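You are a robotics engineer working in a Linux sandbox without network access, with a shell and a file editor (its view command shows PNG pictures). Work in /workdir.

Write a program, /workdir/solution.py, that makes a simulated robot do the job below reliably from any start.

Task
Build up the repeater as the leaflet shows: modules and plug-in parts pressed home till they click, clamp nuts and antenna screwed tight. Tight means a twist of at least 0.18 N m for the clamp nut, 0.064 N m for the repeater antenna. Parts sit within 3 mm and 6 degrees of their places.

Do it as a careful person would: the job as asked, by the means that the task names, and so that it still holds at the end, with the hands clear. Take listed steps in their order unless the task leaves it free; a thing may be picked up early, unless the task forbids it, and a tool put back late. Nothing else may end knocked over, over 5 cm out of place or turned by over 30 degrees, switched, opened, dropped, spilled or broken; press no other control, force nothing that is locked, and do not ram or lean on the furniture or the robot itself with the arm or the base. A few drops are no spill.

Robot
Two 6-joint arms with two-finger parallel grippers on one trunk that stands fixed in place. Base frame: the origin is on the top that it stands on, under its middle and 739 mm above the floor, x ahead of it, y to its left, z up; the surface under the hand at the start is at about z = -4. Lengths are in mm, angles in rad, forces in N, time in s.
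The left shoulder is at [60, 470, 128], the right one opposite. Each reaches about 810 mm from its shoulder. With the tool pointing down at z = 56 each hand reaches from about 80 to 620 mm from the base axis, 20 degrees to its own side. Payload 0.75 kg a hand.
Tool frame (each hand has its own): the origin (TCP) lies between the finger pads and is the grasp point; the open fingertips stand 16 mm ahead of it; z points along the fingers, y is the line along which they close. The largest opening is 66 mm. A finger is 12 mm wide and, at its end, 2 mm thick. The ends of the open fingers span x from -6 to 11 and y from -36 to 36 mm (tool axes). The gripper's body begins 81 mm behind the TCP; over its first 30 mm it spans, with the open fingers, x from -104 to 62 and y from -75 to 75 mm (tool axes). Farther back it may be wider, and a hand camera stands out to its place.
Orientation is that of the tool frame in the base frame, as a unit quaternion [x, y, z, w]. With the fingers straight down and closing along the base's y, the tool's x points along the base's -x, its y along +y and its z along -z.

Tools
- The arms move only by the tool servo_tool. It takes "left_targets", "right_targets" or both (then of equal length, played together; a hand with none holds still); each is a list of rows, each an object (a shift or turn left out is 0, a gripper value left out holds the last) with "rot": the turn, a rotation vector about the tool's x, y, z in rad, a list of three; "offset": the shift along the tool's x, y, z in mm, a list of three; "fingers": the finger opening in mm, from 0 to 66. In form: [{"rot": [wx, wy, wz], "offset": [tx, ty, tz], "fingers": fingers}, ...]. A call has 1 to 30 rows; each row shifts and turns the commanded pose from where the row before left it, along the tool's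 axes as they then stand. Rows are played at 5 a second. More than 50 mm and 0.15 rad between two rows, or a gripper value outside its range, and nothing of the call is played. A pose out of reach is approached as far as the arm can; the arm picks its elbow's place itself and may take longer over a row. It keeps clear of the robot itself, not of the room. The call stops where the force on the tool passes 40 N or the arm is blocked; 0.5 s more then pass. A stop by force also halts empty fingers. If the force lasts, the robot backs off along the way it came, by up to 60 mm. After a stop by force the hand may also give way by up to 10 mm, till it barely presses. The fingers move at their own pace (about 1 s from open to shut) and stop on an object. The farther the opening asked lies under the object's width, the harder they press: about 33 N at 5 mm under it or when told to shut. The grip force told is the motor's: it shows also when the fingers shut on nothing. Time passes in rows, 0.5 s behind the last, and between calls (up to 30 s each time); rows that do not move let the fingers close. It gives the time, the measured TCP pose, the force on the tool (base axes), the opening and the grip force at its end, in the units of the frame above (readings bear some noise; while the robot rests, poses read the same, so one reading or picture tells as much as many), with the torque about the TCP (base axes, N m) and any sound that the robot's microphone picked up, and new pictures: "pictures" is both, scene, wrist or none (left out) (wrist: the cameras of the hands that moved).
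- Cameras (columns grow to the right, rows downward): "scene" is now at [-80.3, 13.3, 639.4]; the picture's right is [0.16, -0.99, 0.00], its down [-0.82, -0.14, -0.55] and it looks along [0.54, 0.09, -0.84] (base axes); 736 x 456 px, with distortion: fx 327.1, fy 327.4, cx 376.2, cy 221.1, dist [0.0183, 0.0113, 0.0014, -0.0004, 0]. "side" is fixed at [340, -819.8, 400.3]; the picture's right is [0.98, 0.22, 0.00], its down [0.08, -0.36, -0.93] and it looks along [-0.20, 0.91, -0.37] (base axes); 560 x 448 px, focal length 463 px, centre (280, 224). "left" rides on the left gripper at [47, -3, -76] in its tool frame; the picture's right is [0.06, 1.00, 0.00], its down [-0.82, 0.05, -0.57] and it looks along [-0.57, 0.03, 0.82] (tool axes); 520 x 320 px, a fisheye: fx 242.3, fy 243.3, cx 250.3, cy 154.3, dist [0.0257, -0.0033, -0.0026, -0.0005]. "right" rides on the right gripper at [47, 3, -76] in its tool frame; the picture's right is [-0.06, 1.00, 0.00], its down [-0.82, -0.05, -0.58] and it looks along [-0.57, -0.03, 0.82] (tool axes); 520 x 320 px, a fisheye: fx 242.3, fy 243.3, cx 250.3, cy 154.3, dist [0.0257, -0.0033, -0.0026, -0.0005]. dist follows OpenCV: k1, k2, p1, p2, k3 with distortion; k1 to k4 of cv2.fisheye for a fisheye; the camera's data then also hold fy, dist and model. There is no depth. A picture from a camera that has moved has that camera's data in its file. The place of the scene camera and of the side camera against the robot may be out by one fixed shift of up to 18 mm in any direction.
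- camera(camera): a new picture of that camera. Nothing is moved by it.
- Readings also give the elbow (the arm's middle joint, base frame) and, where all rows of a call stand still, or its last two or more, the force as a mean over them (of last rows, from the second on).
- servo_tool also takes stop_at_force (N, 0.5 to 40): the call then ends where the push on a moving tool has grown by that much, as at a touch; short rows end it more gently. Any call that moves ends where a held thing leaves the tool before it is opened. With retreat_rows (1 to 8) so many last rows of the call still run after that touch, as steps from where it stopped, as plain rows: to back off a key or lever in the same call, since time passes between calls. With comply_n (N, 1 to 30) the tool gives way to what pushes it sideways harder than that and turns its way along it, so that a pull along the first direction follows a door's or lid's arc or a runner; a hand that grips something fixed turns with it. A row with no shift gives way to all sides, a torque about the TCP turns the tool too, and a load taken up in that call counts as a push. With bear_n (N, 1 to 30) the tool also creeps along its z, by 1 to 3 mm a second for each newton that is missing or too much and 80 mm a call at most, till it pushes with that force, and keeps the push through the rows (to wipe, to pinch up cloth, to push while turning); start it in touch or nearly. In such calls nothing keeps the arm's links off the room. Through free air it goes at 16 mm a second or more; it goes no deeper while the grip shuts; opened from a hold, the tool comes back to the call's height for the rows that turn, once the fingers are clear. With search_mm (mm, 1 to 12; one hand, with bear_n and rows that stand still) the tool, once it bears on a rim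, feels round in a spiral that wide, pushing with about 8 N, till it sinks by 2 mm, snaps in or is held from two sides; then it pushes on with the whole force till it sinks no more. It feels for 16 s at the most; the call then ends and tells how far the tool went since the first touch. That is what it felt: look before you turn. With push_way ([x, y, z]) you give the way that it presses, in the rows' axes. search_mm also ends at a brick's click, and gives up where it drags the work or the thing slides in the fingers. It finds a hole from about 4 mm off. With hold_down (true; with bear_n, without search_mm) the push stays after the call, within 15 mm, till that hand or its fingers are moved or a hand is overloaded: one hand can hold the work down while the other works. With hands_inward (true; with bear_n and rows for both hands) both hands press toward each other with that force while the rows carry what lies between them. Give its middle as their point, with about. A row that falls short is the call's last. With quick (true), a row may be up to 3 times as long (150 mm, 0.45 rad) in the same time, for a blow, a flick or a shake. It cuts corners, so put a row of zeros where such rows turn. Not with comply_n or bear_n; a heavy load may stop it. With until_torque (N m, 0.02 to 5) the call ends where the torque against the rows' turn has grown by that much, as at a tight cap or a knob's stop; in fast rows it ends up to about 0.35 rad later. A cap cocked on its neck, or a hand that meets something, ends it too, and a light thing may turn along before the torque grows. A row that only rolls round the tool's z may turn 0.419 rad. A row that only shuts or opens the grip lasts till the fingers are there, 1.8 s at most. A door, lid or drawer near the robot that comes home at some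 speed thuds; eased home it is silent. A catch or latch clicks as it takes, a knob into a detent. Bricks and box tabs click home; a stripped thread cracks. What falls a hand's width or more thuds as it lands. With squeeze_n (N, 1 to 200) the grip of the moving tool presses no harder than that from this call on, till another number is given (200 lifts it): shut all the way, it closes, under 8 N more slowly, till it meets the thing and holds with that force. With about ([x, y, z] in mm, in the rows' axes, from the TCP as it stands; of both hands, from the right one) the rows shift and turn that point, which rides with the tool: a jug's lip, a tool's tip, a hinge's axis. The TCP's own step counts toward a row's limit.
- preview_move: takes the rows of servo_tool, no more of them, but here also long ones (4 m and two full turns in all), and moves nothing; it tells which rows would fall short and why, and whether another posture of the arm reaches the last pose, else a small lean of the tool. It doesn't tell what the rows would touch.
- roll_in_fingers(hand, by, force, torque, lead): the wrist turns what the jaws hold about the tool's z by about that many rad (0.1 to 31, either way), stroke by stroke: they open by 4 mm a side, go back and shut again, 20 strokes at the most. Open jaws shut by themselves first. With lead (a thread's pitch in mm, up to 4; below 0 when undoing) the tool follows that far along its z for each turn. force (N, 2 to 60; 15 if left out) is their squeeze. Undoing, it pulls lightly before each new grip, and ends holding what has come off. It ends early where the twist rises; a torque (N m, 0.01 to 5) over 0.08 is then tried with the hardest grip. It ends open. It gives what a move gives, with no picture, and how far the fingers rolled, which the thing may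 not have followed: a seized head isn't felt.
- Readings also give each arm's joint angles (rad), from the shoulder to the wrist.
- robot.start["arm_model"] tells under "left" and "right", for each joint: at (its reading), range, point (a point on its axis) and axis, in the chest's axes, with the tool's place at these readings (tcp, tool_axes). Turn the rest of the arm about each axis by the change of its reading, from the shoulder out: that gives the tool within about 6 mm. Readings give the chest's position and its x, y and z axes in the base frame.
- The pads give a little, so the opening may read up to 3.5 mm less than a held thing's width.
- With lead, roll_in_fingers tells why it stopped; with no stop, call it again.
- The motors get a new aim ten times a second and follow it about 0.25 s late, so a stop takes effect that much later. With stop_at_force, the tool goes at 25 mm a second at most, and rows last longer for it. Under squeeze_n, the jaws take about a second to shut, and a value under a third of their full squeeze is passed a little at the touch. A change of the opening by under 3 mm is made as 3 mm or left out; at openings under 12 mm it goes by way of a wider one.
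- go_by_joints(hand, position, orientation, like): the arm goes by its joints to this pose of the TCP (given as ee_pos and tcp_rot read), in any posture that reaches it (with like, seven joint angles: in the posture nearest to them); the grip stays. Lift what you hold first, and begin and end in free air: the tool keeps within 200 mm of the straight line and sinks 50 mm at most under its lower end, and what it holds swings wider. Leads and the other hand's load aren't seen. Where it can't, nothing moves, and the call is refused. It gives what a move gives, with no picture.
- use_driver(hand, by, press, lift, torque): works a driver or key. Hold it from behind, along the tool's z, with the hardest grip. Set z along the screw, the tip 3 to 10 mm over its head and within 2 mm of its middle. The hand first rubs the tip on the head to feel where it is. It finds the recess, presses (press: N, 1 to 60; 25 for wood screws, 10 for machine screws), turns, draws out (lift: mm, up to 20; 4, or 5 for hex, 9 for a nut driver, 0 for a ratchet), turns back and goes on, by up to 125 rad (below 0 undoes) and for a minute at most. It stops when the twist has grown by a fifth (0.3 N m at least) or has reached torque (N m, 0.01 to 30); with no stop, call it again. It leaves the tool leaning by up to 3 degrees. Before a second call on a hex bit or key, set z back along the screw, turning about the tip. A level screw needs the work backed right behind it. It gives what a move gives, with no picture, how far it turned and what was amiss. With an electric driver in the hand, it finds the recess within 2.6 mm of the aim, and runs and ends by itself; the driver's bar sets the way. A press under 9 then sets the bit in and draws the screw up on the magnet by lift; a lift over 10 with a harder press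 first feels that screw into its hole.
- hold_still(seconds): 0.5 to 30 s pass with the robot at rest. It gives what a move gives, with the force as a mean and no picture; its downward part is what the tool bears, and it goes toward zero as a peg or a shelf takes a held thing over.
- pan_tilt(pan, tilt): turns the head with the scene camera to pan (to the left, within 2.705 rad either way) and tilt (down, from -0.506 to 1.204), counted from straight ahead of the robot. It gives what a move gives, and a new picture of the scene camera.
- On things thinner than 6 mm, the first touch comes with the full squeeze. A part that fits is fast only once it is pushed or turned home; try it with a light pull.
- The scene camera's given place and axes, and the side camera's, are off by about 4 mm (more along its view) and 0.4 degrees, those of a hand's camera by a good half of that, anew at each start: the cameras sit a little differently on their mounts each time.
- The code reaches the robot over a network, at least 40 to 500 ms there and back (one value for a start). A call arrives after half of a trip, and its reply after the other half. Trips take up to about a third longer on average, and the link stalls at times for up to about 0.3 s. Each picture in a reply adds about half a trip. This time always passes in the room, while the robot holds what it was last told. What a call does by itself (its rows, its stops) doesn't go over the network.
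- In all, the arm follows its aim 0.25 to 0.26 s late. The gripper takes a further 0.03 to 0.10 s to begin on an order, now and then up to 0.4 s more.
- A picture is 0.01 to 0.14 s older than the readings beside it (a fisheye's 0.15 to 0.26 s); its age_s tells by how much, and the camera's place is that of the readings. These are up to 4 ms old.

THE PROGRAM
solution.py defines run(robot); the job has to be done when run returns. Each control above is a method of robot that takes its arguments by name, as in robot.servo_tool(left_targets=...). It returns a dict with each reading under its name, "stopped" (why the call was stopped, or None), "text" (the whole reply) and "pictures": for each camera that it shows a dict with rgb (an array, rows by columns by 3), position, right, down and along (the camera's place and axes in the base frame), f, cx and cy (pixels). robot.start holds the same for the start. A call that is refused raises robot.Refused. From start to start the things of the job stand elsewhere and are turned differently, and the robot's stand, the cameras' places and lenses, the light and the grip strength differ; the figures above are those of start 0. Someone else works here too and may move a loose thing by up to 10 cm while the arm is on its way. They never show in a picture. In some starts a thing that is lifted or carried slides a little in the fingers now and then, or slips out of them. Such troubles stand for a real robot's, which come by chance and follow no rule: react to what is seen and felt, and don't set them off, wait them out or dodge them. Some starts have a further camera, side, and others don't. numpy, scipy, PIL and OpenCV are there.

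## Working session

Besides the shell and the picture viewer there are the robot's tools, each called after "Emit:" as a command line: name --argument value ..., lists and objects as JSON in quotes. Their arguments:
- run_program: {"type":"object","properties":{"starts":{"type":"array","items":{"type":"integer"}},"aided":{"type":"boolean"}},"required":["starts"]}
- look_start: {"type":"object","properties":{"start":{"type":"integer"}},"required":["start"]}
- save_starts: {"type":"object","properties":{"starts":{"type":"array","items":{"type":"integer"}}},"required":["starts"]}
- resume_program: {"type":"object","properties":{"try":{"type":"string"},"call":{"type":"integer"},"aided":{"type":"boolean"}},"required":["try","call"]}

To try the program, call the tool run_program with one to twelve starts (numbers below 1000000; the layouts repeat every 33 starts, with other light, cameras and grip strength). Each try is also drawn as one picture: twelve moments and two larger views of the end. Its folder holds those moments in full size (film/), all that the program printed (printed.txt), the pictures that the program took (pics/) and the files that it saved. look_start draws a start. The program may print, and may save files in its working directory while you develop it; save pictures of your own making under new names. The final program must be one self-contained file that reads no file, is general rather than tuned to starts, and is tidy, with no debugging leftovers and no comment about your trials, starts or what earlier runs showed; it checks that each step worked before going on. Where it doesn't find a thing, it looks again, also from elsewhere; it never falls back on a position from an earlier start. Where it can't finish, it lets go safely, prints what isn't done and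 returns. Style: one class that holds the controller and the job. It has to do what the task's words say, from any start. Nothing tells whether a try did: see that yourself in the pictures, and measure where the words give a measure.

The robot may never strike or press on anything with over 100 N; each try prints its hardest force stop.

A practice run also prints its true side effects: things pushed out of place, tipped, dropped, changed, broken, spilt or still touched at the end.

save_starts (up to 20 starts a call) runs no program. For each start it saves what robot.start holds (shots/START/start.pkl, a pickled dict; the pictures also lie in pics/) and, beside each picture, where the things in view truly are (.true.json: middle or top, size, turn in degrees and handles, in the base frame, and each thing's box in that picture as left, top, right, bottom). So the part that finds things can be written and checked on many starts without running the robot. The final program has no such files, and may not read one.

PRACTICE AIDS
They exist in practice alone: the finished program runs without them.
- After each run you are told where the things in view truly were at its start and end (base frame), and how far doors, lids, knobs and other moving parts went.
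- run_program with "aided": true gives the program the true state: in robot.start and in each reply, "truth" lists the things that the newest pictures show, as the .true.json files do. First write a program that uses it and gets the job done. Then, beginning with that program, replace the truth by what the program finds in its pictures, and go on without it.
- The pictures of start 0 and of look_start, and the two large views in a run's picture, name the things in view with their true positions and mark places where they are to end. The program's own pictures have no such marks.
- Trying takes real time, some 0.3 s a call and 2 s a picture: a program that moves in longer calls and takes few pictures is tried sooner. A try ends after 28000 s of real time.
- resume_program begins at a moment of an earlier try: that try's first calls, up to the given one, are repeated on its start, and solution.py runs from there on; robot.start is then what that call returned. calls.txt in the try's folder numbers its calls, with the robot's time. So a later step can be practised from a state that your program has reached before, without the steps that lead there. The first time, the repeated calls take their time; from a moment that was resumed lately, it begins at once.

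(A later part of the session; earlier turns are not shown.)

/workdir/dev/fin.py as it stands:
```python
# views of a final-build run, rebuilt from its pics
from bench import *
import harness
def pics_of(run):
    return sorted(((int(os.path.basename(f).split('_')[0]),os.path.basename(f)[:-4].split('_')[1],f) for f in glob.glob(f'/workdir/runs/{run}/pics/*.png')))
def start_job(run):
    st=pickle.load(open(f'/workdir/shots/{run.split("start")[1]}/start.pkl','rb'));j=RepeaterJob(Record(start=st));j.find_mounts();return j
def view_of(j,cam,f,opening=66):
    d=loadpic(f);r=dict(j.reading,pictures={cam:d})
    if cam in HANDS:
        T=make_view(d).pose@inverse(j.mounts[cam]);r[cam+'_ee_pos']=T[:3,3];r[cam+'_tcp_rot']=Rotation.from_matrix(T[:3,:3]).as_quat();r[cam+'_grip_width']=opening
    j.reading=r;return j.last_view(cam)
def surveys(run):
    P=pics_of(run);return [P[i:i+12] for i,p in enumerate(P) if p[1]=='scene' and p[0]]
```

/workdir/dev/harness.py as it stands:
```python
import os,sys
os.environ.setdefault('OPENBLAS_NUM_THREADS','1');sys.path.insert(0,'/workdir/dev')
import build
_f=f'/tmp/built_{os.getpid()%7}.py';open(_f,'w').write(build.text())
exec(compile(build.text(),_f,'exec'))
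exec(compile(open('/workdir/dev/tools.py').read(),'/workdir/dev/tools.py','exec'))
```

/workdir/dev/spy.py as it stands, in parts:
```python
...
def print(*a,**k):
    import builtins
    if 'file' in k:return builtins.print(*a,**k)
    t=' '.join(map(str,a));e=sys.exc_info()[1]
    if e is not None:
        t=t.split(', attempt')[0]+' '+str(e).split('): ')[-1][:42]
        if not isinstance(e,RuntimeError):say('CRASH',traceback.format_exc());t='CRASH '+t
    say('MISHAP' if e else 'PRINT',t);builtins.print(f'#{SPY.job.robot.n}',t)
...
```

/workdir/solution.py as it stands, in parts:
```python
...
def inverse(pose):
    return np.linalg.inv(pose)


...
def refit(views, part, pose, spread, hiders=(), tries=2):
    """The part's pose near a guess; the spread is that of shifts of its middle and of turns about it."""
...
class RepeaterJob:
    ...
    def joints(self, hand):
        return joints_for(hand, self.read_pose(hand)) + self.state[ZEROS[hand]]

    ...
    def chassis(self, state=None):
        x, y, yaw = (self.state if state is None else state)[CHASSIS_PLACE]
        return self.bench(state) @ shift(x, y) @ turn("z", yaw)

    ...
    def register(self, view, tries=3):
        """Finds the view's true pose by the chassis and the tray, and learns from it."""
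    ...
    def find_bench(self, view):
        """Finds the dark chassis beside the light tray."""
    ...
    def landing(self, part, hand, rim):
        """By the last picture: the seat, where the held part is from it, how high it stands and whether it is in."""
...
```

View /workdir/v/a.png

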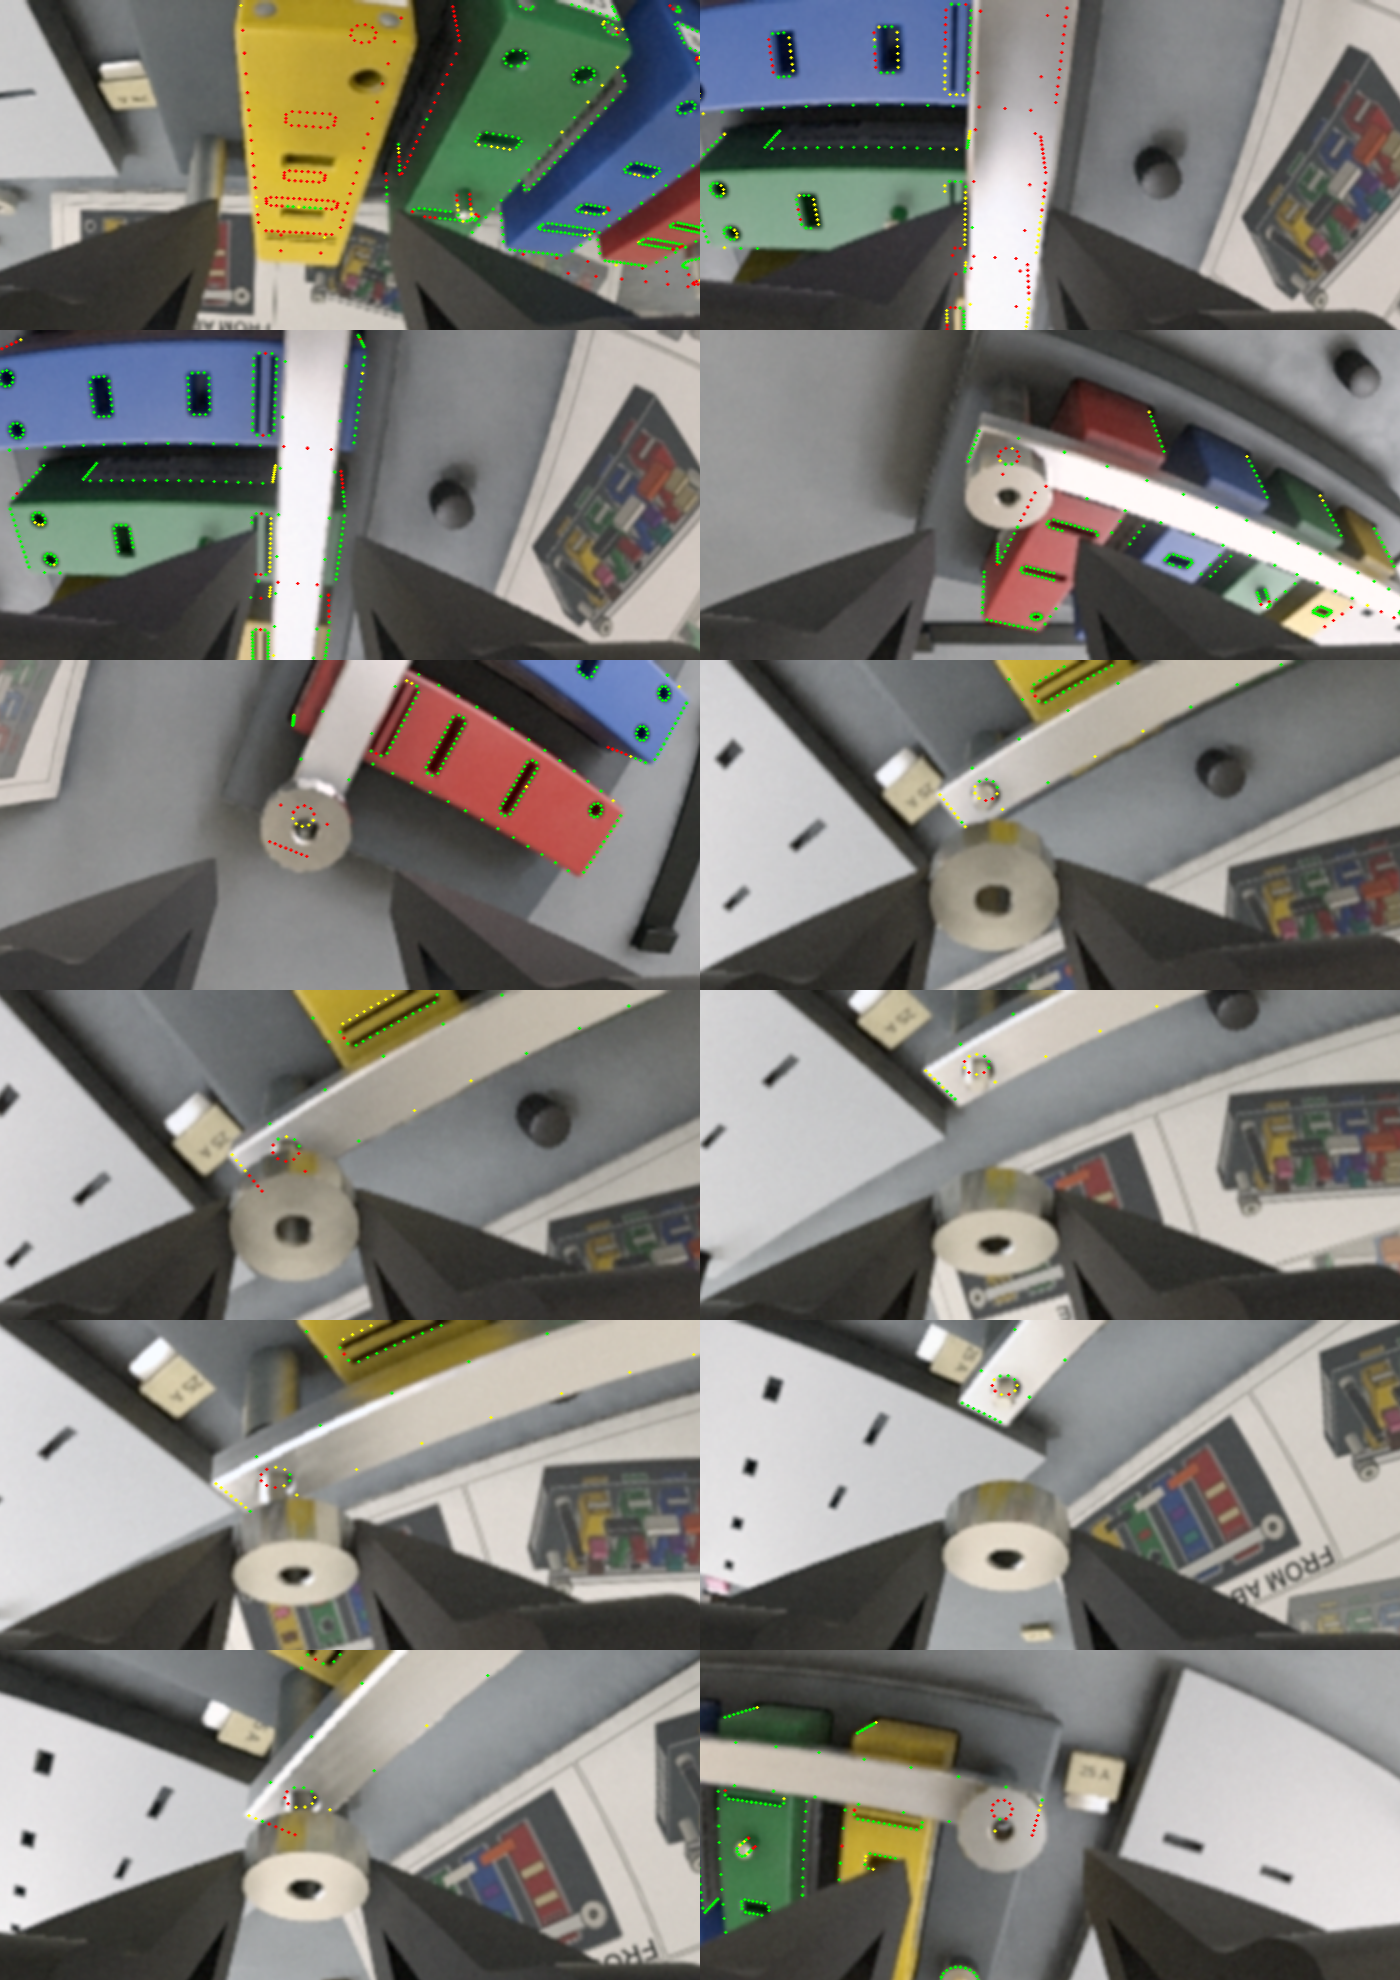

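```bash
cd /workdir/dev && cat > n2.py <<'EOF'
# n2.py RUN seated_from bar_from part_index lo-hi ..: landing numbers of a final-build run (span begins with the lift picture)
from fin import *
np.set_printoptions(precision=1,suppress=True)
run=sys.argv[1];n0,n1,k=map(int,sys.argv[2:5]);spans=[tuple(map(int,s.split('-'))) for s in sys.argv[5:]]
j=start_job(run);P=pics_of(run);S=surveys(run)[0];a=j.parts[k]
for n,cam,f in P:
    if n<S[0][0] or n>spans[-1][1] or S[-1][0]<n<n0:continue
    if cam=='scene':
        if n==S[0][0]:j.find_bench(view_of(j,cam,f))
        continue
    if n>=n0:
        for p in j.parts[:4+(n>=n1)]:p.seated=True;p.pose=j.chassis()@p.seat
    j.held=a.pose=None;v=view_of(j,cam,f,66 if n<n0 else 24)
    sp=[s for s in spans if s[0]<=n<=s[1]]
    if not sp:j.register(v);continue
    tool=j.tool(cam)
    if n==sp[0][0]:
        G=[inverse(g) for g in a.grasps.poses[::2] if g[2,2]<0]
        r=max((refit([v],a,tool@g,np.kron(np.eye(2),tool[:3,:3])*[2,.6,2,.012,.06,.012]) for g in G),key=lambda r:r.share)
        j.grip=inverse(tool)@r.pose;j.grips,j.shares=[j.grip],[.72];print('grip',n,r.share)
    j.held=a;m=j.landing(a,cam,9);M=inverse(m.seat)@j.tool(cam)@j.grip
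    print(n,cam[0],m.miss,'tilt',M[:2,2]*57,'%.2f'%j.shares[-1],'IN'*bool(m.entered),'jit',(m.seat-j.chassis()@a.seat)[:3,3],'q3 %.2f q5 %.2f'%tuple(j.joints(cam)[[2,4]]),j.state[28:31]*[1,1,57])
EOF
python n2.py 049_start541 256 256 6 383-456 478-500 570-580; grep -n "proud" ../solution.py | head -3
```

```text
grip 383 0.811158285591921
383 r [218.8   8.6 -23.2] tilt [0.1 0.2] 0.86  jit [-0.1 -0.  -0.1] q3 1.60 q5 1.28 [-0.7  1.2 -0.2]
385 r [-1.2  2.4 39.9] tilt [-0.6 -0.7] 0.75  jit [-0.3 -0.2 -0.3] q3 0.80 q5 1.61 [-0.6  0.8 -0.2]
386 r [ 0.   3.5 17. ] tilt [-0.6 -0.4] 0.73  jit [-0.1 -0.1 -0.2] q3 0.88 q5 1.53 [-0.6  0.8 -0.2]
389 r [-0.2  4.4  9.6] tilt [-0.1 -0.4] 0.72  jit [-0.1 -0.1 -0.3] q3 0.91 q5 1.50 [-0.5  0.7 -0.2]
394 r [1.1 5.1 9.7] tilt [0.3 0.1] 0.72  jit [-0.1 -0.1 -0.1] q3 0.91 q5 1.50 [-0.4  0.7 -0.2]
399 r [-0.9  2.9  9.6] tilt [-0.2 -0.1] 0.72  jit [-0.1  0.1 -0.1] q3 0.90 q5 1.51 [-0.4  0.7 -0.2]
404 r [0.8 7.  9.5] tilt [-0.1 -0.1] 0.69  jit [-0.   0.1 -0.1] q3 0.90 q5 1.51 [-0.4  0.7 -0.1]
409 r [0.5 4.3 9.7] tilt [ 0.1 -0.6] 0.71  jit [-0.  -0.1  0.1] q3 0.92 q5 1.49 [-0.4  0.6 -0.1]
415 r [-2.   4.9  9.8] tilt [ 0.1 -0.1] 0.74  jit [-0.   0.  -0.2] q3 0.89 q5 1.51 [-0.4  0.6 -0.1]
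420 r [2.8 7.  9.5] tilt [ 0.1 -0.1] 0.70  jit [-0. -0. -0.] q3 0.91 q5 1.50 [-0.4  0.6 -0.1]
425 r [0.1 6.2 9.4] tilt [-0.   0.1] 0.72  jit [0.  0.  0.1] q3 0.90 q5 1.51 [-0.4  0.6 -0. ]
430 r [1.3 2.2 9.3] tilt [-0.3 -0.5] 0.73  jit [0. 0. 0.] q3 0.94 q5 1.48 [-0.4  0.6 -0. ]
435 r [1.5 4.8 9.6] tilt [-0.1 -0. ] 0.74  jit [-0.1  0.1 -0. ] q3 0.92 q5 1.49 [-0.4  0.6  0. ]
440 r [-1.2  4.1  9.6] tilt [0.1 0. ] 0.74  jit [-0.  -0.  -0.2] q3 0.91 q5 1.50 [-0.3  0.5  0. ]
445 r [0.  0.2 6.7] tilt [-0.7 -0.6] 0.75 IN jit [0.3 0.1 0.8] q3 0.93 q5 1.49 [-0.5  0.8  0.1]
450 r [-2.6  1.1  9.1] tilt [ 0.1 -0.4] 0.72  jit [ 0.2 -0.   0.2] q3 0.92 q5 1.49 [-0.6  1.   0.2]
456 r [-0.8  7.3  9.2] tilt [-0.1 -0.8] 0.73  jit [0.  0.  0.1] q3 0.89 q5 1.50 [-0.6  1.   0.2]
grip 478 0.9145212614357489
478 r [-139.2 -305.5  -40.1] tilt [ 0.5 -0. ] 0.90  jit [0. 0. 0.] q3 1.60 q5 0.77 [-0.5  1.   0.3]
480 r [-0.5  5.2 38.6] tilt [0.1 0.6] 0.94  jit [-0.  -0.  -0.2] q3 0.98 q5 1.48 [-0.5  1.   0.3]
481 r [ 0.5  3.2 15. ] tilt [-0.2  1. ] 0.94  jit [0.1 0.2 0.2] q3 1.04 q5 1.43 [-0.7  1.2  0.4]
484 r [-1.1  5.1  9.1] tilt [-0.1 -0.2] 0.94  jit [0.1 0.1 0.1] q3 1.06 q5 1.39 [-0.7  1.3  0.4]
489 r [1.2 4.9 9.1] tilt [-0.   0.2] 0.93  jit [0.1 0.1 0.1] q3 1.07 q5 1.39 [-0.7  1.3  0.4]
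494 r [-0.   3.8  9.4] tilt [-0.1  0.1] 0.94  jit [-0.1 -0.  -0.1] q3 1.07 q5 1.39 [-0.7  1.3  0.4]
499 r [0.5 6.8 9.2] tilt [-0.3  0.1] 0.94  jit [-0.1  0.  -0.1] q3 1.06 q5 1.40 [-0.7  1.3  0.4]
grip 570 0.9025920369523267
570 l [-197.7 -161.4  -41.4] tilt [ 0.4 -1. ] 0.91  jit [-0.  -0.2  0.3] q3 1.97 q5 0.93 [-1.2  0.7  0.3]
571 l [-0.2  1.7 41.1] tilt [-0.5 -0. ] 0.88  jit [-0.5 -0.  -0.8] q3 0.71 q5 1.11 [-1.2  0.8  0.3]
572 l [ 0.2  2.1 18.4] tilt [-0.7 -0.2] 0.87  jit [-0.4  0.1 -1.1] q3 0.81 q5 1.02 [-1.3  0.9  0.3]
575 l [1.9 3.6 7.7] tilt [-1.4 -0.8] 0.86  jit [-0.2 -0.1 -0.3] q3 0.86 q5 0.96 [-1.5  0.7  0.3]
580 l [-0.4  4.1  7.7] tilt [-0.8 -0.5] 0.83  jit [-0.3 -0.1 -0.3] q3 0.85 q5 0.97 [-1.5  0.7  0.3]
699:# By kind: how proud of its seat a part stands till it is made fast, how far it may tilt there,
716:    proud, tilt, side = KINDS[kind]
718:        proud=proud, tilt=tilt, sides=np.array(list(itertools.product((-1, 1), repeat=3))) * side,
```

```bash
cd /workdir && for r in 048_start523 049_start535; do echo $r; ls runs/$r/pics | grep png | awk -F'[_.]' '$1>=170 && $1<=560 {printf "%s%s ",$1+0,substr($2,1,1)}'; echo; done; cd dev; python n2.py 048_start521 227 227 5 265-271 | cut -c1-130;  python n2.py 048_start528 227 227 5 249-260 274-279 | cut -c1-130
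```

```text
048_start523
170l 172l 181l 186l 188l 189l 193l 197l 206l 207l 209l 210l 215l 217l 225l 229l 231l 232l 235l 240l 248l 249l 251l 252l 253l 254l 258l 259l 260l 264l 268l 281r 282r 283r 294r 296r 305l 310l 311l 312l 315l 319l 321l 390l 393r 394r 396r 400r 402r 403r 406r 411r 416r 422r 427r 432r 437r 442r 447r 452r 458r 463r 468r 473r 477r 487l 488l 489l 493l 494l 495l 498l 502l 507r 
049_start535
176l 177l 179l 181l 185l 186l 194l 198l 201l 202l 205l 209l 218l 219l 221l 223l 224l 226l 228l 233l 234l 235l 238l 242l 251l 255r 260r 262r 272l 276l 277l 278l 281l 285l 287l 356l 361r 362r 363r 367r 369r 370r 373r 379r 384r 389r 394r 399r 404r 409r 415r 420r 425r 430r 435r 440r 444r 454l 455l 456l 460l 461l 462l 466l 470l 474r 542r 543r 545r 552r 554r 
grip 265 0.6331256220594987
265 l [ 219.  -285.3  -40.4] tilt [1.8 1.4] 0.67  jit [ 0.  0. -0.] q3 1.33 q5 1.66 [-0.5  0.7 -0.1]
266 l [-1.  -0.1 38.6] tilt [0.1 1.8] 0.92  jit [0.1 0.1 0.2] q3 1.38 q5 1.78 [-0.4  0.5  0. ]
267 l [-0.4  0.6 14.1] tilt [-0.1  1.2] 0.92  jit [ 0.1  0.1 -0.1] q3 1.44 q5 1.70 [-0.4  0.6  0. ]
271 l [-0.1  0.1  6.9] tilt [-0.4  1.2] 0.91 IN jit [ 0.   0.1 -0. ] q3 1.46 q5 1.68 [-0.4  0.6  0. ]
grip 249 0.750655754333778
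249 l [ 311.6 -237.3  -39.3] tilt [2.9 1.6] 0.73  jit [-0.1 -0.1 -0.1] q3 1.09 q5 1.37 [-0.5  0.4 -0.1]
250 l [ 0.2  0.6 39.1] tilt [ 0.2 -0.9] 0.72  jit [-0.   0.2 -0. ] q3 1.87 q5 1.29 [-0.5  0.4  0.1]
252 l [-0.   1.1 16.7] tilt [ 0.4 -0.9] 0.70  jit [-0.1  0.2 -0. ] q3 1.92 q5 1.23 [-0.6  0.4  0.2]
255 l [4.  0.3 6.6] tilt [-0.7 -1.2] 0.63  jit [ 0.   0.4 -0. ] q3 1.95 q5 1.18 [-0.7  0.5  0.3]
260 l [-1.5  1.   6. ] tilt [-0.3 -0.5] 0.59 IN jit [0.1 0.3 0.1] q3 1.94 q5 1.20 [-0.9  0.5  0.4]
grip 274 0.6615854949236483
274 l [-0.3  2.5 53.8] tilt [-56.9  -1.6] 0.75  jit [-0.1 -0.2  0.1] q3 2.22 q5 1.03 [0.1 1.  0.4]
275 l [ 0.8  0.2 39.8] tilt [-0.4 -0. ] 0.89  jit [ 0.1  0.4 -0.1] q3 2.42 q5 0.92 [-0.1  1.   0.4]
276 l [-0.  -1.  17.6] tilt [-0.2  0.9] 0.87  jit [ 0.1  0.2 -0. ] q3 2.46 q5 0.88 [-0.2  0.9  0.4]
279 l [0.3 0.1 5.8] tilt [0.  0.9] 0.88 IN jit [ 0.1  0.3 -0.1] q3 2.48 q5 0.86 [-0.3  1.   0.4]
```

```bash
cd /workdir/dev; (python n2.py 048_start523 268 268 6 400-473 493-498 | cut -c1-130 > /tmp/a.txt &  python n2.py 049_start535 242 242 6 367-440 460-466 | cut -c1-130 > /tmp/b.txt; wait); cat /tmp/a.txt /tmp/b.txt; sed -n 442,592p ../solution.py; sed -n 699,748p ../solution.py
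```

```text
grip 400 0.7679929860731257
400 r [249.8  -2.6 -22.8] tilt [-0.1 -0.1] 0.79  jit [0.4 0.  0. ] q3 1.78 q5 1.26 [-0.7  0.3 -0. ]
402 r [ 0.8 -3.  39.3] tilt [-0.  -0.4] 0.71  jit [-0.6  0.6  0.4] q3 0.82 q5 1.59 [-1.3  0.5  0. ]
403 r [ 1.5 -3.6 15.4] tilt [-0.5 -0.2] 0.70  jit [-0.4  0.4  0.4] q3 0.90 q5 1.52 [-1.2  0.5  0. ]
406 r [-1.3 -4.   8.8] tilt [ 0.3 -0.6] 0.69  jit [-0.3  0.3  0.4] q3 0.93 q5 1.48 [-1.   0.4  0. ]
411 r [-0.6 -5.1  8.8] tilt [ 0.4 -0.5] 0.69  jit [-0.2  0.3  0.3] q3 0.93 q5 1.48 [-1.   0.4  0. ]
416 r [ 0.2 -3.1  8.7] tilt [ 0.1 -0.3] 0.68  jit [-0.3  0.2  0.2] q3 0.92 q5 1.49 [-1.   0.3  0. ]
422 r [ 1.3 -4.2  8.7] tilt [ 0.2 -0.4] 0.68  jit [-0.2  0.   0.1] q3 0.94 q5 1.48 [-0.9  0.3 -0. ]
427 r [-0.6 -5.5  8.7] tilt [-0.1 -0.1] 0.69  jit [-0.2  0.1  0.1] q3 0.92 q5 1.49 [-0.8  0.2 -0. ]
432 r [1.7 1.5 8.8] tilt [0.3 0.5] 0.77  jit [-0.1  0.1  0. ] q3 0.91 q5 1.50 [-0.8  0.2 -0. ]
437 r [-2.2 -7.4  8.5] tilt [-0.1 -0.4] 0.75  jit [0.1 0.  0.2] q3 0.94 q5 1.49 [-0.7  0.1 -0.1]
442 r [-1.5 -2.3  8.4] tilt [-0.  -0.3] 0.73  jit [ 0.  -0.   0.1] q3 0.92 q5 1.49 [-0.6 -0.  -0.1]
447 r [ 0.7 -5.9  8.4] tilt [ 0.  -0.2] 0.74  jit [-0.2  0.1  0.1] q3 0.95 q5 1.48 [-0.5 -0.1 -0.2]
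452 r [ 1.2 -2.9  8.2] tilt [-0.1  0. ] 0.75  jit [0. 0. 0.] q3 0.93 q5 1.49 [-0.5 -0.1 -0.2]
458 r [-2.5 -0.2  8.3] tilt [0.1 0.1] 0.77  jit [-0.   0.   0.2] q3 0.90 q5 1.50 [-0.4 -0.1 -0.2]
463 r [2.1 4.1 8.3] tilt [-0.  -0.2] 0.75  jit [ 0.  -0.   0.1] q3 0.91 q5 1.50 [-0.5 -0.1 -0.2]
468 r [-0.3  3.7  8.5] tilt [0.2 0.2] 0.73  jit [ 0.1 -0.1 -0. ] q3 0.89 q5 1.50 [-0.6 -0.  -0.2]
473 r [2.7 2.3 8.5] tilt [-0.2 -0.2] 0.74  jit [-0.1  0.  -0.1] q3 0.92 q5 1.49 [-0.6 -0.  -0.2]
grip 493 0.9528545025404555
493 l [-156.  -286.9  -42.8] tilt [ 0.2 -0.4] 0.96  jit [ 0.  0. -0.] q3 2.25 q5 0.78 [-0.6 -0.  -0.2]
494 l [-0.5  3.2 41. ] tilt [-0.2 -0.5] 0.94  jit [ 0.1 -0.  -0.2] q3 0.94 q5 1.24 [ 0.   0.4 -0.1]
495 l [-1.6  0.7 16.9] tilt [0.3 0.3] 0.92  jit [ 0.   0.1 -0.1] q3 1.01 q5 1.19 [ 0.   0.3 -0. ]
498 l [-0.6 -0.7  6.7] tilt [-0.1  0.2] 0.94 IN jit [ 0.2  0.  -0.1] q3 1.02 q5 1.17 [0.1 0.4 0. ]
grip 367 0.7536787454713104
367 r [137.3  83.5 -42. ] tilt [ 0.1 -0.8] 0.81  jit [ 0.2 -0.1  0.1] q3 0.99 q5 1.52 [-0.6  0.7 -0.1]
369 r [-2.5 -0.3 42.3] tilt [0.  0.3] 0.66  jit [ 0.2 -0.2 -0.1] q3 0.76 q5 1.64 [-0.5  0.8 -0. ]
370 r [ 0.3 -0.2 12.8] tilt [-0.7  0.6] 0.77  jit [ 0.  -0.1 -0.2] q3 0.86 q5 1.55 [-0.5  0.9 -0. ]
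373 r [-0.2 -1.1  8. ] tilt [0.2 0.2] 0.80  jit [-0.  -0.1 -0.3] q3 0.92 q5 1.50 [-0.5  0.9 -0. ]
379 r [-0.7  2.7 10.9] tilt [ 0.5 -0.3] 0.77  jit [-0.2 -0.2 -0.8] q3 0.89 q5 1.51 [-0.4  0.6 -0.1]
384 r [-1.5  0.9 10.7] tilt [0.2 0.2] 0.78  jit [-0.1 -0.2 -0.5] q3 0.89 q5 1.52 [-0.3  0.4 -0.2]
389 r [ 1.3  1.9 10.6] tilt [0.3 0.1] 0.74  jit [ 0.  -0.1 -0.2] q3 0.91 q5 1.51 [-0.2  0.3 -0.2]
394 r [ 0.2 -1.8  8.3] tilt [-0.3  0.5] 0.78  jit [-0.   0.  -0.2] q3 0.90 q5 1.52 [-0.2  0.3 -0.2]
399 r [-2.1  0.1 10.3] tilt [ 0.1 -0. ] 0.78  jit [-0.1 -0.  -0.1] q3 0.89 q5 1.52 [-0.1  0.2 -0.2]
404 r [-2.  -4.5 13.9] tilt [-1.8 -3.3] 0.64  jit [-0.   0.   0.1] q3 0.91 q5 1.51 [-0.1  0.2 -0.1]
409 r [-1.4 -3.5 13.5] tilt [3.4 6. ] 0.73  jit [-0.3  0.1 -0.1] q3 0.82 q5 1.59 [-0.1  0.1 -0.1]
415 r [-3.8 -4.6 14.1] tilt [3.8 5.9] 0.75  jit [-0.2 -0.  -0.2] q3 0.83 q5 1.58 [-0.1 -0.  -0.1]
420 r [ 0.8 -1.2 14.3] tilt [3.8 5.7] 0.72  jit [-0.3  0.1 -0.2] q3 0.84 q5 1.58 [-0.2 -0.1 -0.1]
425 r [ 0.  -1.2  8.9] tilt [0.9 2.3] 0.78  jit [ 0.1  0.  -0. ] q3 0.82 q5 1.59 [-0.2  0.  -0. ]
430 r [-0.1 -1.8  9.6] tilt [1.4 1.4] 0.66  jit [ 0.1 -0.   0.1] q3 0.84 q5 1.57 [-0.2  0.1 -0.1]
435 r [ 0.2  2.3 12.5] tilt [1.4 1. ] 0.68  jit [-0.  -0.  -0.4] q3 0.80 q5 1.60 [-0.3  0.1 -0. ]
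440 r [ 0.2 -1.2  8.8] tilt [1.1 0.9] 0.66  jit [0.2 0.  0.4] q3 0.83 q5 1.58 [-0.3  0.2 -0.1]
grip 460 0.8957275580904583
460 l [-135.6 -223.7  -42.3] tilt [-0.1  0.1] 0.90  jit [0. 0. 0.] q3 1.83 q5 1.11 [-0.2 -0.2 -0.1]
461 l [ 0.   1.4 41.3] tilt [-0.4 -0.1] 0.74  jit [-0.1 -0.  -0.3] q3 0.88 q5 1.15 [ 0.3 -0.2 -0. ]
462 l [-1.   0.9 16.4] tilt [0.  0.2] 0.74  jit [-0.2 -0.  -0.2] q3 0.95 q5 1.08 [ 0.2 -0.4 -0. ]
466 l [-0.3 -0.6  6.6] tilt [-0.4  0.2] 0.74 IN jit [ 0.1  0.  -0.1] q3 0.98 q5 1.04 [ 0.4 -0.2 -0. ]
def outline(sight):
    """The edge samples of a model that a view shows, and how they move with the model."""
    view, edges = sight.view, sight.model.edges
    if tipped(sight.pose):
        edges = np.vstack([edges, *sight.model.mirrors])
    pose = inverse(sight.camera) @ sight.pose
    eye = inverse(pose)[:3, 3]
    gaze = unit(edges[:, :3] - eye)
    front, back = dot(gaze, edges[:, 6:9]), dot(gaze, edges[:, 9:12])
    flat = dot(edges[:, 6:9], edges[:, 9:12]) < -0.9
    shown = (front <= np.where(flat, -0.2, 0)) & (back >= 0)
    edges, gaze = edges[shown], gaze[shown]
    outward = unit(np.cross(gaze, edges[:, 3:6]))
    own = edges[:, :3] + outward * edges[:, 12:13]
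    points = place(pose, own)
    pixels = project(view, points)
    keep = lookup(view.clear, pixels) & ~hidden(eye, own, sight.model.screens, 0.15, False)
    whole = edges[keep, 13].sum()
    keep[keep] = unhidden(sight.camera[:3, 3], place(sight.pose, own[keep]), sight.hiders)
    edges, points, pixels = edges[keep], points[keep], pixels[keep]
    flow = np.stack([project(view, points + 0.01 * axis) - pixels for axis in np.eye(3)], -1) / 0.01
    tangent = np.einsum("nij,nj->ni", flow, edges[:, 3:6] @ pose[:3, :3].T)
    flow = np.concatenate([flow, np.cross((points - pose[:3, 3])[:, None], flow)], -1)
    return Record(pixels=pixels, normals=unit(np.c_[-tangent[:, 1], tangent[:, 0]]), flow=flow,
                  weights=np.minimum(norm(tangent) * edges[:, 13] / 4, 1) * edges[:, 15],
                  paints=edges[:, 14].astype(int), unhidden=edges[:, 13].sum() / (whole + 1e-9))


def find_edges(view, line, reach):
    """How far along its normal each sample's edge lies in the picture, and how clear it is."""
    span = int(np.ceil(reach.max())) + 4
    steps = np.arange(-span, span + 0.1, 0.5)
    colours = sample(view.rgb, line.pixels[:, None] + line.normals[:, None] * steps[:, None])
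    fall = np.zeros(colours.shape[:2])
    for index in np.unique(line.paints):
        level = likeness(colours[line.paints == index], PAINT_NAMES[index])
        drop = level[:, :-6] - level[:, 6:]
        fall[line.paints == index, 3:-3] = abs(drop) if index in TWO_WAY else drop
    change = norm(np.log((colours[:, :-6] + 12) / (colours[:, 6:] + 12)))
    fall[:, 3:-3] = np.maximum(fall[:, 3:-3], view.leniency * np.tanh(2.5 * change))
    peak = (fall >= np.roll(fall, 1, 1)) & (fall >= np.roll(fall, -1, 1)) & (abs(steps) <= reach[:, None])
    merit = np.where(peak, np.tanh(1.5 * fall) * np.exp(-0.7 * (steps / reach[:, None]) ** 2), 0)
    rows = np.arange(len(merit))
    best = np.clip(merit.argmax(1), 6, len(steps) - 7)
    near = colours[rows[:, None], best[:, None] + np.arange(-6, 7)]
    level = dot(near, (near[:, 3] - near[:, 9])[:, None])
    slope = level[:, :-2] - level[:, 2:]
    top = slope[:, 2:-2].argmax(1) + 2
    before, at, after = (slope[rows, top + k] for k in (-1, 0, 1))
    fine = np.clip(0.5 * (before - after) / np.minimum(before - 2 * at + after, -1e-6), -1, 1)
    clarity = np.clip((fall[rows, best] - 0.12) / 0.35, 0, 1) * (merit[rows, best] > 0)
    return steps[best] + 0.5 * (top - 5 + fine), clarity


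def edge_field(view, paint):
    """For each pixel the direction in which the paint ends nearby, as a complex number."""
    if paint not in view.slopes:
        level = cv2.GaussianBlur(likeness(view.rgb, paint).astype(np.float32), (0, 0), 1.3)
        slope = -(cv2.Sobel(level, -1, 1, 0) + 1j * cv2.Sobel(level, -1, 0, 1))
        view.slopes[paint] = (slope / np.hypot(abs(slope), 0.7) * view.clear).astype(np.complex64)
    return view.slopes[paint]


def agreement(view, line, shifts, skip):
    """How much of an outline lies on edges after each shift of its samples, of which some are skipped."""
    pixels, normals, weights, paints = (a[::skip] for a in (line.pixels, line.normals, line.weights, line.paints))
    score, pixels = np.zeros(len(shifts)), pixels + shifts
    for index in np.unique(paints):
        some = paints == index
        slope = lookup(edge_field(view, PAINT_NAMES[index]), pixels[:, some]) * (normals[some] @ [1, -1j])
        along = abs(slope.real) if index in TWO_WAY else slope.real
        score += np.maximum(along - abs(slope.imag), 0) @ weights[some] * skip
    return score


def rough_guesses(sights, lines, flows, count):
    """The likeliest parameters, from a grid along the directions that move the picture most."""
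    flow = np.concatenate(flows)
    _, sizes, ways = np.linalg.svd(flow.reshape(-1, flow.shape[-1]) / np.sqrt(len(flow)), full_matrices=False)
    wide = min(int((sizes > 1.6).sum()), 4)
    if not wide:
        return [np.zeros(flow.shape[-1])]
    pitch = max(2.2, (np.prod(5 * sizes[:wide]) / 24000) ** (1 / wide))
    axes = [np.arange(-int(2.6 * size / pitch), int(2.6 * size / pitch) + 1) * pitch for size in sizes[:wide]]
    grid = np.stack(np.meshgrid(*axes), -1).reshape(-1, wide)
    grid = grid[np.linalg.norm(grid / sizes[:wide], axis=1) <= 2.9]
    trials = (grid / sizes[:wide]) @ ways[:wide]
    score, skip = np.zeros(len(trials)), 1 + len(flow) // 170
    for sight, line, flow in zip(sights, lines, flows):
        score += agreement(sight.view, line, np.tensordot(trials, flow[::skip], (1, 2)), skip)
    score = score / (sum(line.weights.sum() for line in lines) + 1e-9) - 0.006 * dot(trials, trials)
    guesses, floor = [], 0.7 * score.max()
    while len(guesses) < count and (not guesses or score.max() > floor):
        best = score.argmax()
        guesses.append(trials[best])
        score[np.linalg.norm(grid - grid[best], axis=1) < 2.5 * pitch] = -np.inf
    return guesses


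def sight_of(view, shape, pose, camera=None, hiders=()):
    """A model at a pose as a view should show it; hiders are (model, pose) pairs."""
    return Record(view=view, model=shape, pose=pose, camera=view.pose if camera is None else camera, hiders=hiders)


def fit(sights_at, spread, tries=3):
    """Finds the parameters for which the sights that sights_at() lists match their pictures.

    The spread tells how far the parameters may be from zero: one deviation for each, or a
    root of their covariance. The share in the result is the part of the edges that was found.
    """
    root = np.diag(spread) if np.ndim(spread) == 1 else np.asarray(spread)
    size = root.shape[1]

    def relative(scaled):
        return [inverse(sight.camera) @ sight.pose for sight in sights_at(root @ scaled)]

    base = relative(np.zeros(size))
    moves = np.stack([[difference(a, b) * 1e3 for a, b in zip(relative(1e-3 * axis), base)]
                      for axis in np.eye(size)], -1)

    def settle(scaled):
        for reach in (6, 4, 3, 2.5, 2.5):
            tolerance = max(0.3 * reach, 0.8)
            stiffness, pull = np.zeros((size, size)), np.zeros(size)
            found, sought = [], []
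            for sight, move in zip(sights_at(root @ scaled), moves):
                line = outline(sight)
                sought.append(line.weights.sum())
                if not len(line.pixels):
                    found.append(0.0)
                    continue
                gaps, clarity = find_edges(sight.view, line, np.full(len(line.pixels), reach))
                slopes = np.einsum("ni,nij->nj", line.normals, line.flow) @ move
                weights = line.weights * clarity / (1 + (gaps / tolerance) ** 2) ** (1 if reach > 3 else 2)
                weights = weights / (0.25 + 0.01 * weights.sum())
                stiffness += slopes.T @ (slopes * weights[:, None])
                pull += slopes.T @ (gaps * weights)
                found.append((line.weights * clarity / (1 + (gaps / 1.2) ** 4)).sum())
            scaled = scaled + np.linalg.solve(stiffness + np.eye(size), pull - scaled)
        found, sought = np.array(found), np.array(sought)
        return Record(x=root @ scaled, cov=root @ np.linalg.inv(stiffness + np.eye(size)) @ root.T,
                      share=found.sum() / (sought.sum() + 1), shares=found / (sought + 1),
                      found=found, sought=sought, strain=np.linalg.norm(scaled))

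    sights = sights_at(np.zeros(len(root)))
    lines = [outline(sight) for sight in sights]
    guesses = [np.zeros(size)]
    if tries and sum(len(line.pixels) for line in lines):
        guesses = rough_guesses(sights, lines, [line.flow @ move for line, move in zip(lines, moves)], tries)
    return max(map(settle, guesses), key=lambda result: result.share - 0.004 * result.strain ** 2)

# By kind: how proud of its seat a part stands till it is made fast, how far it may tilt there,
# and from which side, in its own frame, a camera best sees how it lies.
KINDS = {"module": (11, 0.06, (1, 1.3, 1)), "bar": (2, 0.05, (0.3, 0.5, 1)), "nut": (6, 0.15, (0.4, 0.4, 1)),
         "link": (2, 0.2, (0.5, 1, 0.5)), "fuse": (4.5, 0.4, (0.5, 1, 0.5)), "crystal": (2, 0.25, (0.5, 1, 0.5)),
         "knob": (2, 0.2, (0.5, 0.5, 1)), "key": (4, 0.15, (0.5, 1, 0.7)), "antenna": (3.5, 0.12, (1, 1, 1))}
FLAT_PLUGS = ("link", "fuse", "crystal", "key")
PLUGS = (*FLAT_PLUGS, "knob")


def part_of(name, kind, paint, shape, seat, depth, grasps, rests, turns, spots=()):
    """A part of the kit: its seat in the chassis's frame, how deep it goes in, and in how many turns it looks alike."""
    low, high = np.min(shape.boxes, (0, 1)), np.max(shape.boxes, (0, 1))
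    corners = np.array(list(itertools.product(*zip(low, high))))
    skin = np.array(list(itertools.product(*(np.linspace(a, b, int((b - a) / 16) + 2) for a, b in zip(low, high)))))
    middle, grasps = (low + high) / 2, np.vstack([rows[fits_hand(shape, rows)] for rows in grasps])
    slant = np.arccos(unit(place(grasps[:, :16].reshape(-1, 4, 4), HAND_CAMERA))[:, 2]) / DEG
    views = 0.04 * np.maximum(abs(slant - 34) - 16, 0) + 5 * (slant > 55)
    proud, tilt, side = KINDS[kind]
    return Record(
        proud=proud, tilt=tilt, sides=np.array(list(itertools.product((-1, 1), repeat=3))) * side,
        lift=75.0 if kind == "module" else 40.0,
        name=name, kind=kind, paint=paint, model=shape, seat=shift(*seat), depth=depth, spots=np.reshape(spots, (-1, 7)),
        middle=middle, size=high - low, top=high[2], balls=np.c_[skin, np.zeros(len(skin))],
        rests=[shift(z=-place(rest, corners - middle)[:, 2].min()) @ rest @ shift(*-middle) for rest in rests],
        twins=turn("z", np.arange(turns) * 2 * np.pi / turns),
        grasps=Record(poses=grasps[:, :16].reshape(-1, 4, 4), widths=grasps[:, 16], costs=grasps[:, 17],
                      final=grasps[:, 18] > 0, views=views),
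        tints=[paint], stands=[], holder=None, pose=None, trace=None, sure=False, seated=False,
        ruled_out=[], blocked=[], misses=0, presses=0)


def module(name, paint, slot):
    body = block(32, 119.3, 2.5, 59.9, paint, 0.9)
    body.edges = body.edges[body.edges[:, 8] > -0.5]
    at_foot = body.edges[:, 11] < -0.5
    body.edges[at_foot, 9:12] = -body.edges[at_foot, 6:9]
    body.boxes = solid((-16, -60, 0), (16, 60, 60)).boxes
    pieces = [body, oblong(at(0, 32.7, 60), 24.8, 6.3, "dark"), oblong(at(0, -60, 46.1), 29.8, 9.3, "light", up=EZ)]
    pieces += [disc(at(x, -60, z), 4, "light", EZ) for x in (-11, 11) for z in (34.1, 55)]
    pieces += [oblong(at(16 * side, 0, 30), 70.2, 30.3, "light", side * EY, EZ) for side in (-1, 1)]
    pieces += [disc(at(x, LINK_Y, 60), 5.3, "dark") for x in (-9, 9) if abs(BAYS[paint] + x) < 80]
    pieces += [oblong(at(0, FRONT_Y, 60), *slot, "dark"),
               rod(4.3, (60, 70), "light", y=REAR_Y) if paint == "green" else oblong(at(0, REAR_Y, 60), *slot, "dark")]
    spots = [(x, 60 * side, z, 0, side, 0, side) for x in (-8, -4, 0, 4, 8) for z in (44, 48) for side in (-1, 1)]
    spots += [(x, y, 30 + 30 * side, 0, 0, side, side) for x in (-8, 8) for y in (-38, -25, 0, 25, 42) for side in (-1, 1)]
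    grasps = [pinches(ACROSS_X, 32, [(0, 0, 42), (0, -18, 42), (0, 18, 42)], range(-180, 180, 10), [3]),
              pinches(ACROSS_Z, 60, [(0, -4, 30), (0, -30, 30), (0, 34, 30)], range(0, 360, 10), [3, -4], final=False)]
    return part_of(name, "module", paint, model(*pieces), (BAYS[paint], -0.3, BAY_FLOOR), 25.3, grasps,
                   [ON_LEFT, ON_RIGHT, UPRIGHT, UPSIDE_DOWN, ON_BACK, ON_FRONT], 1, spots)
```

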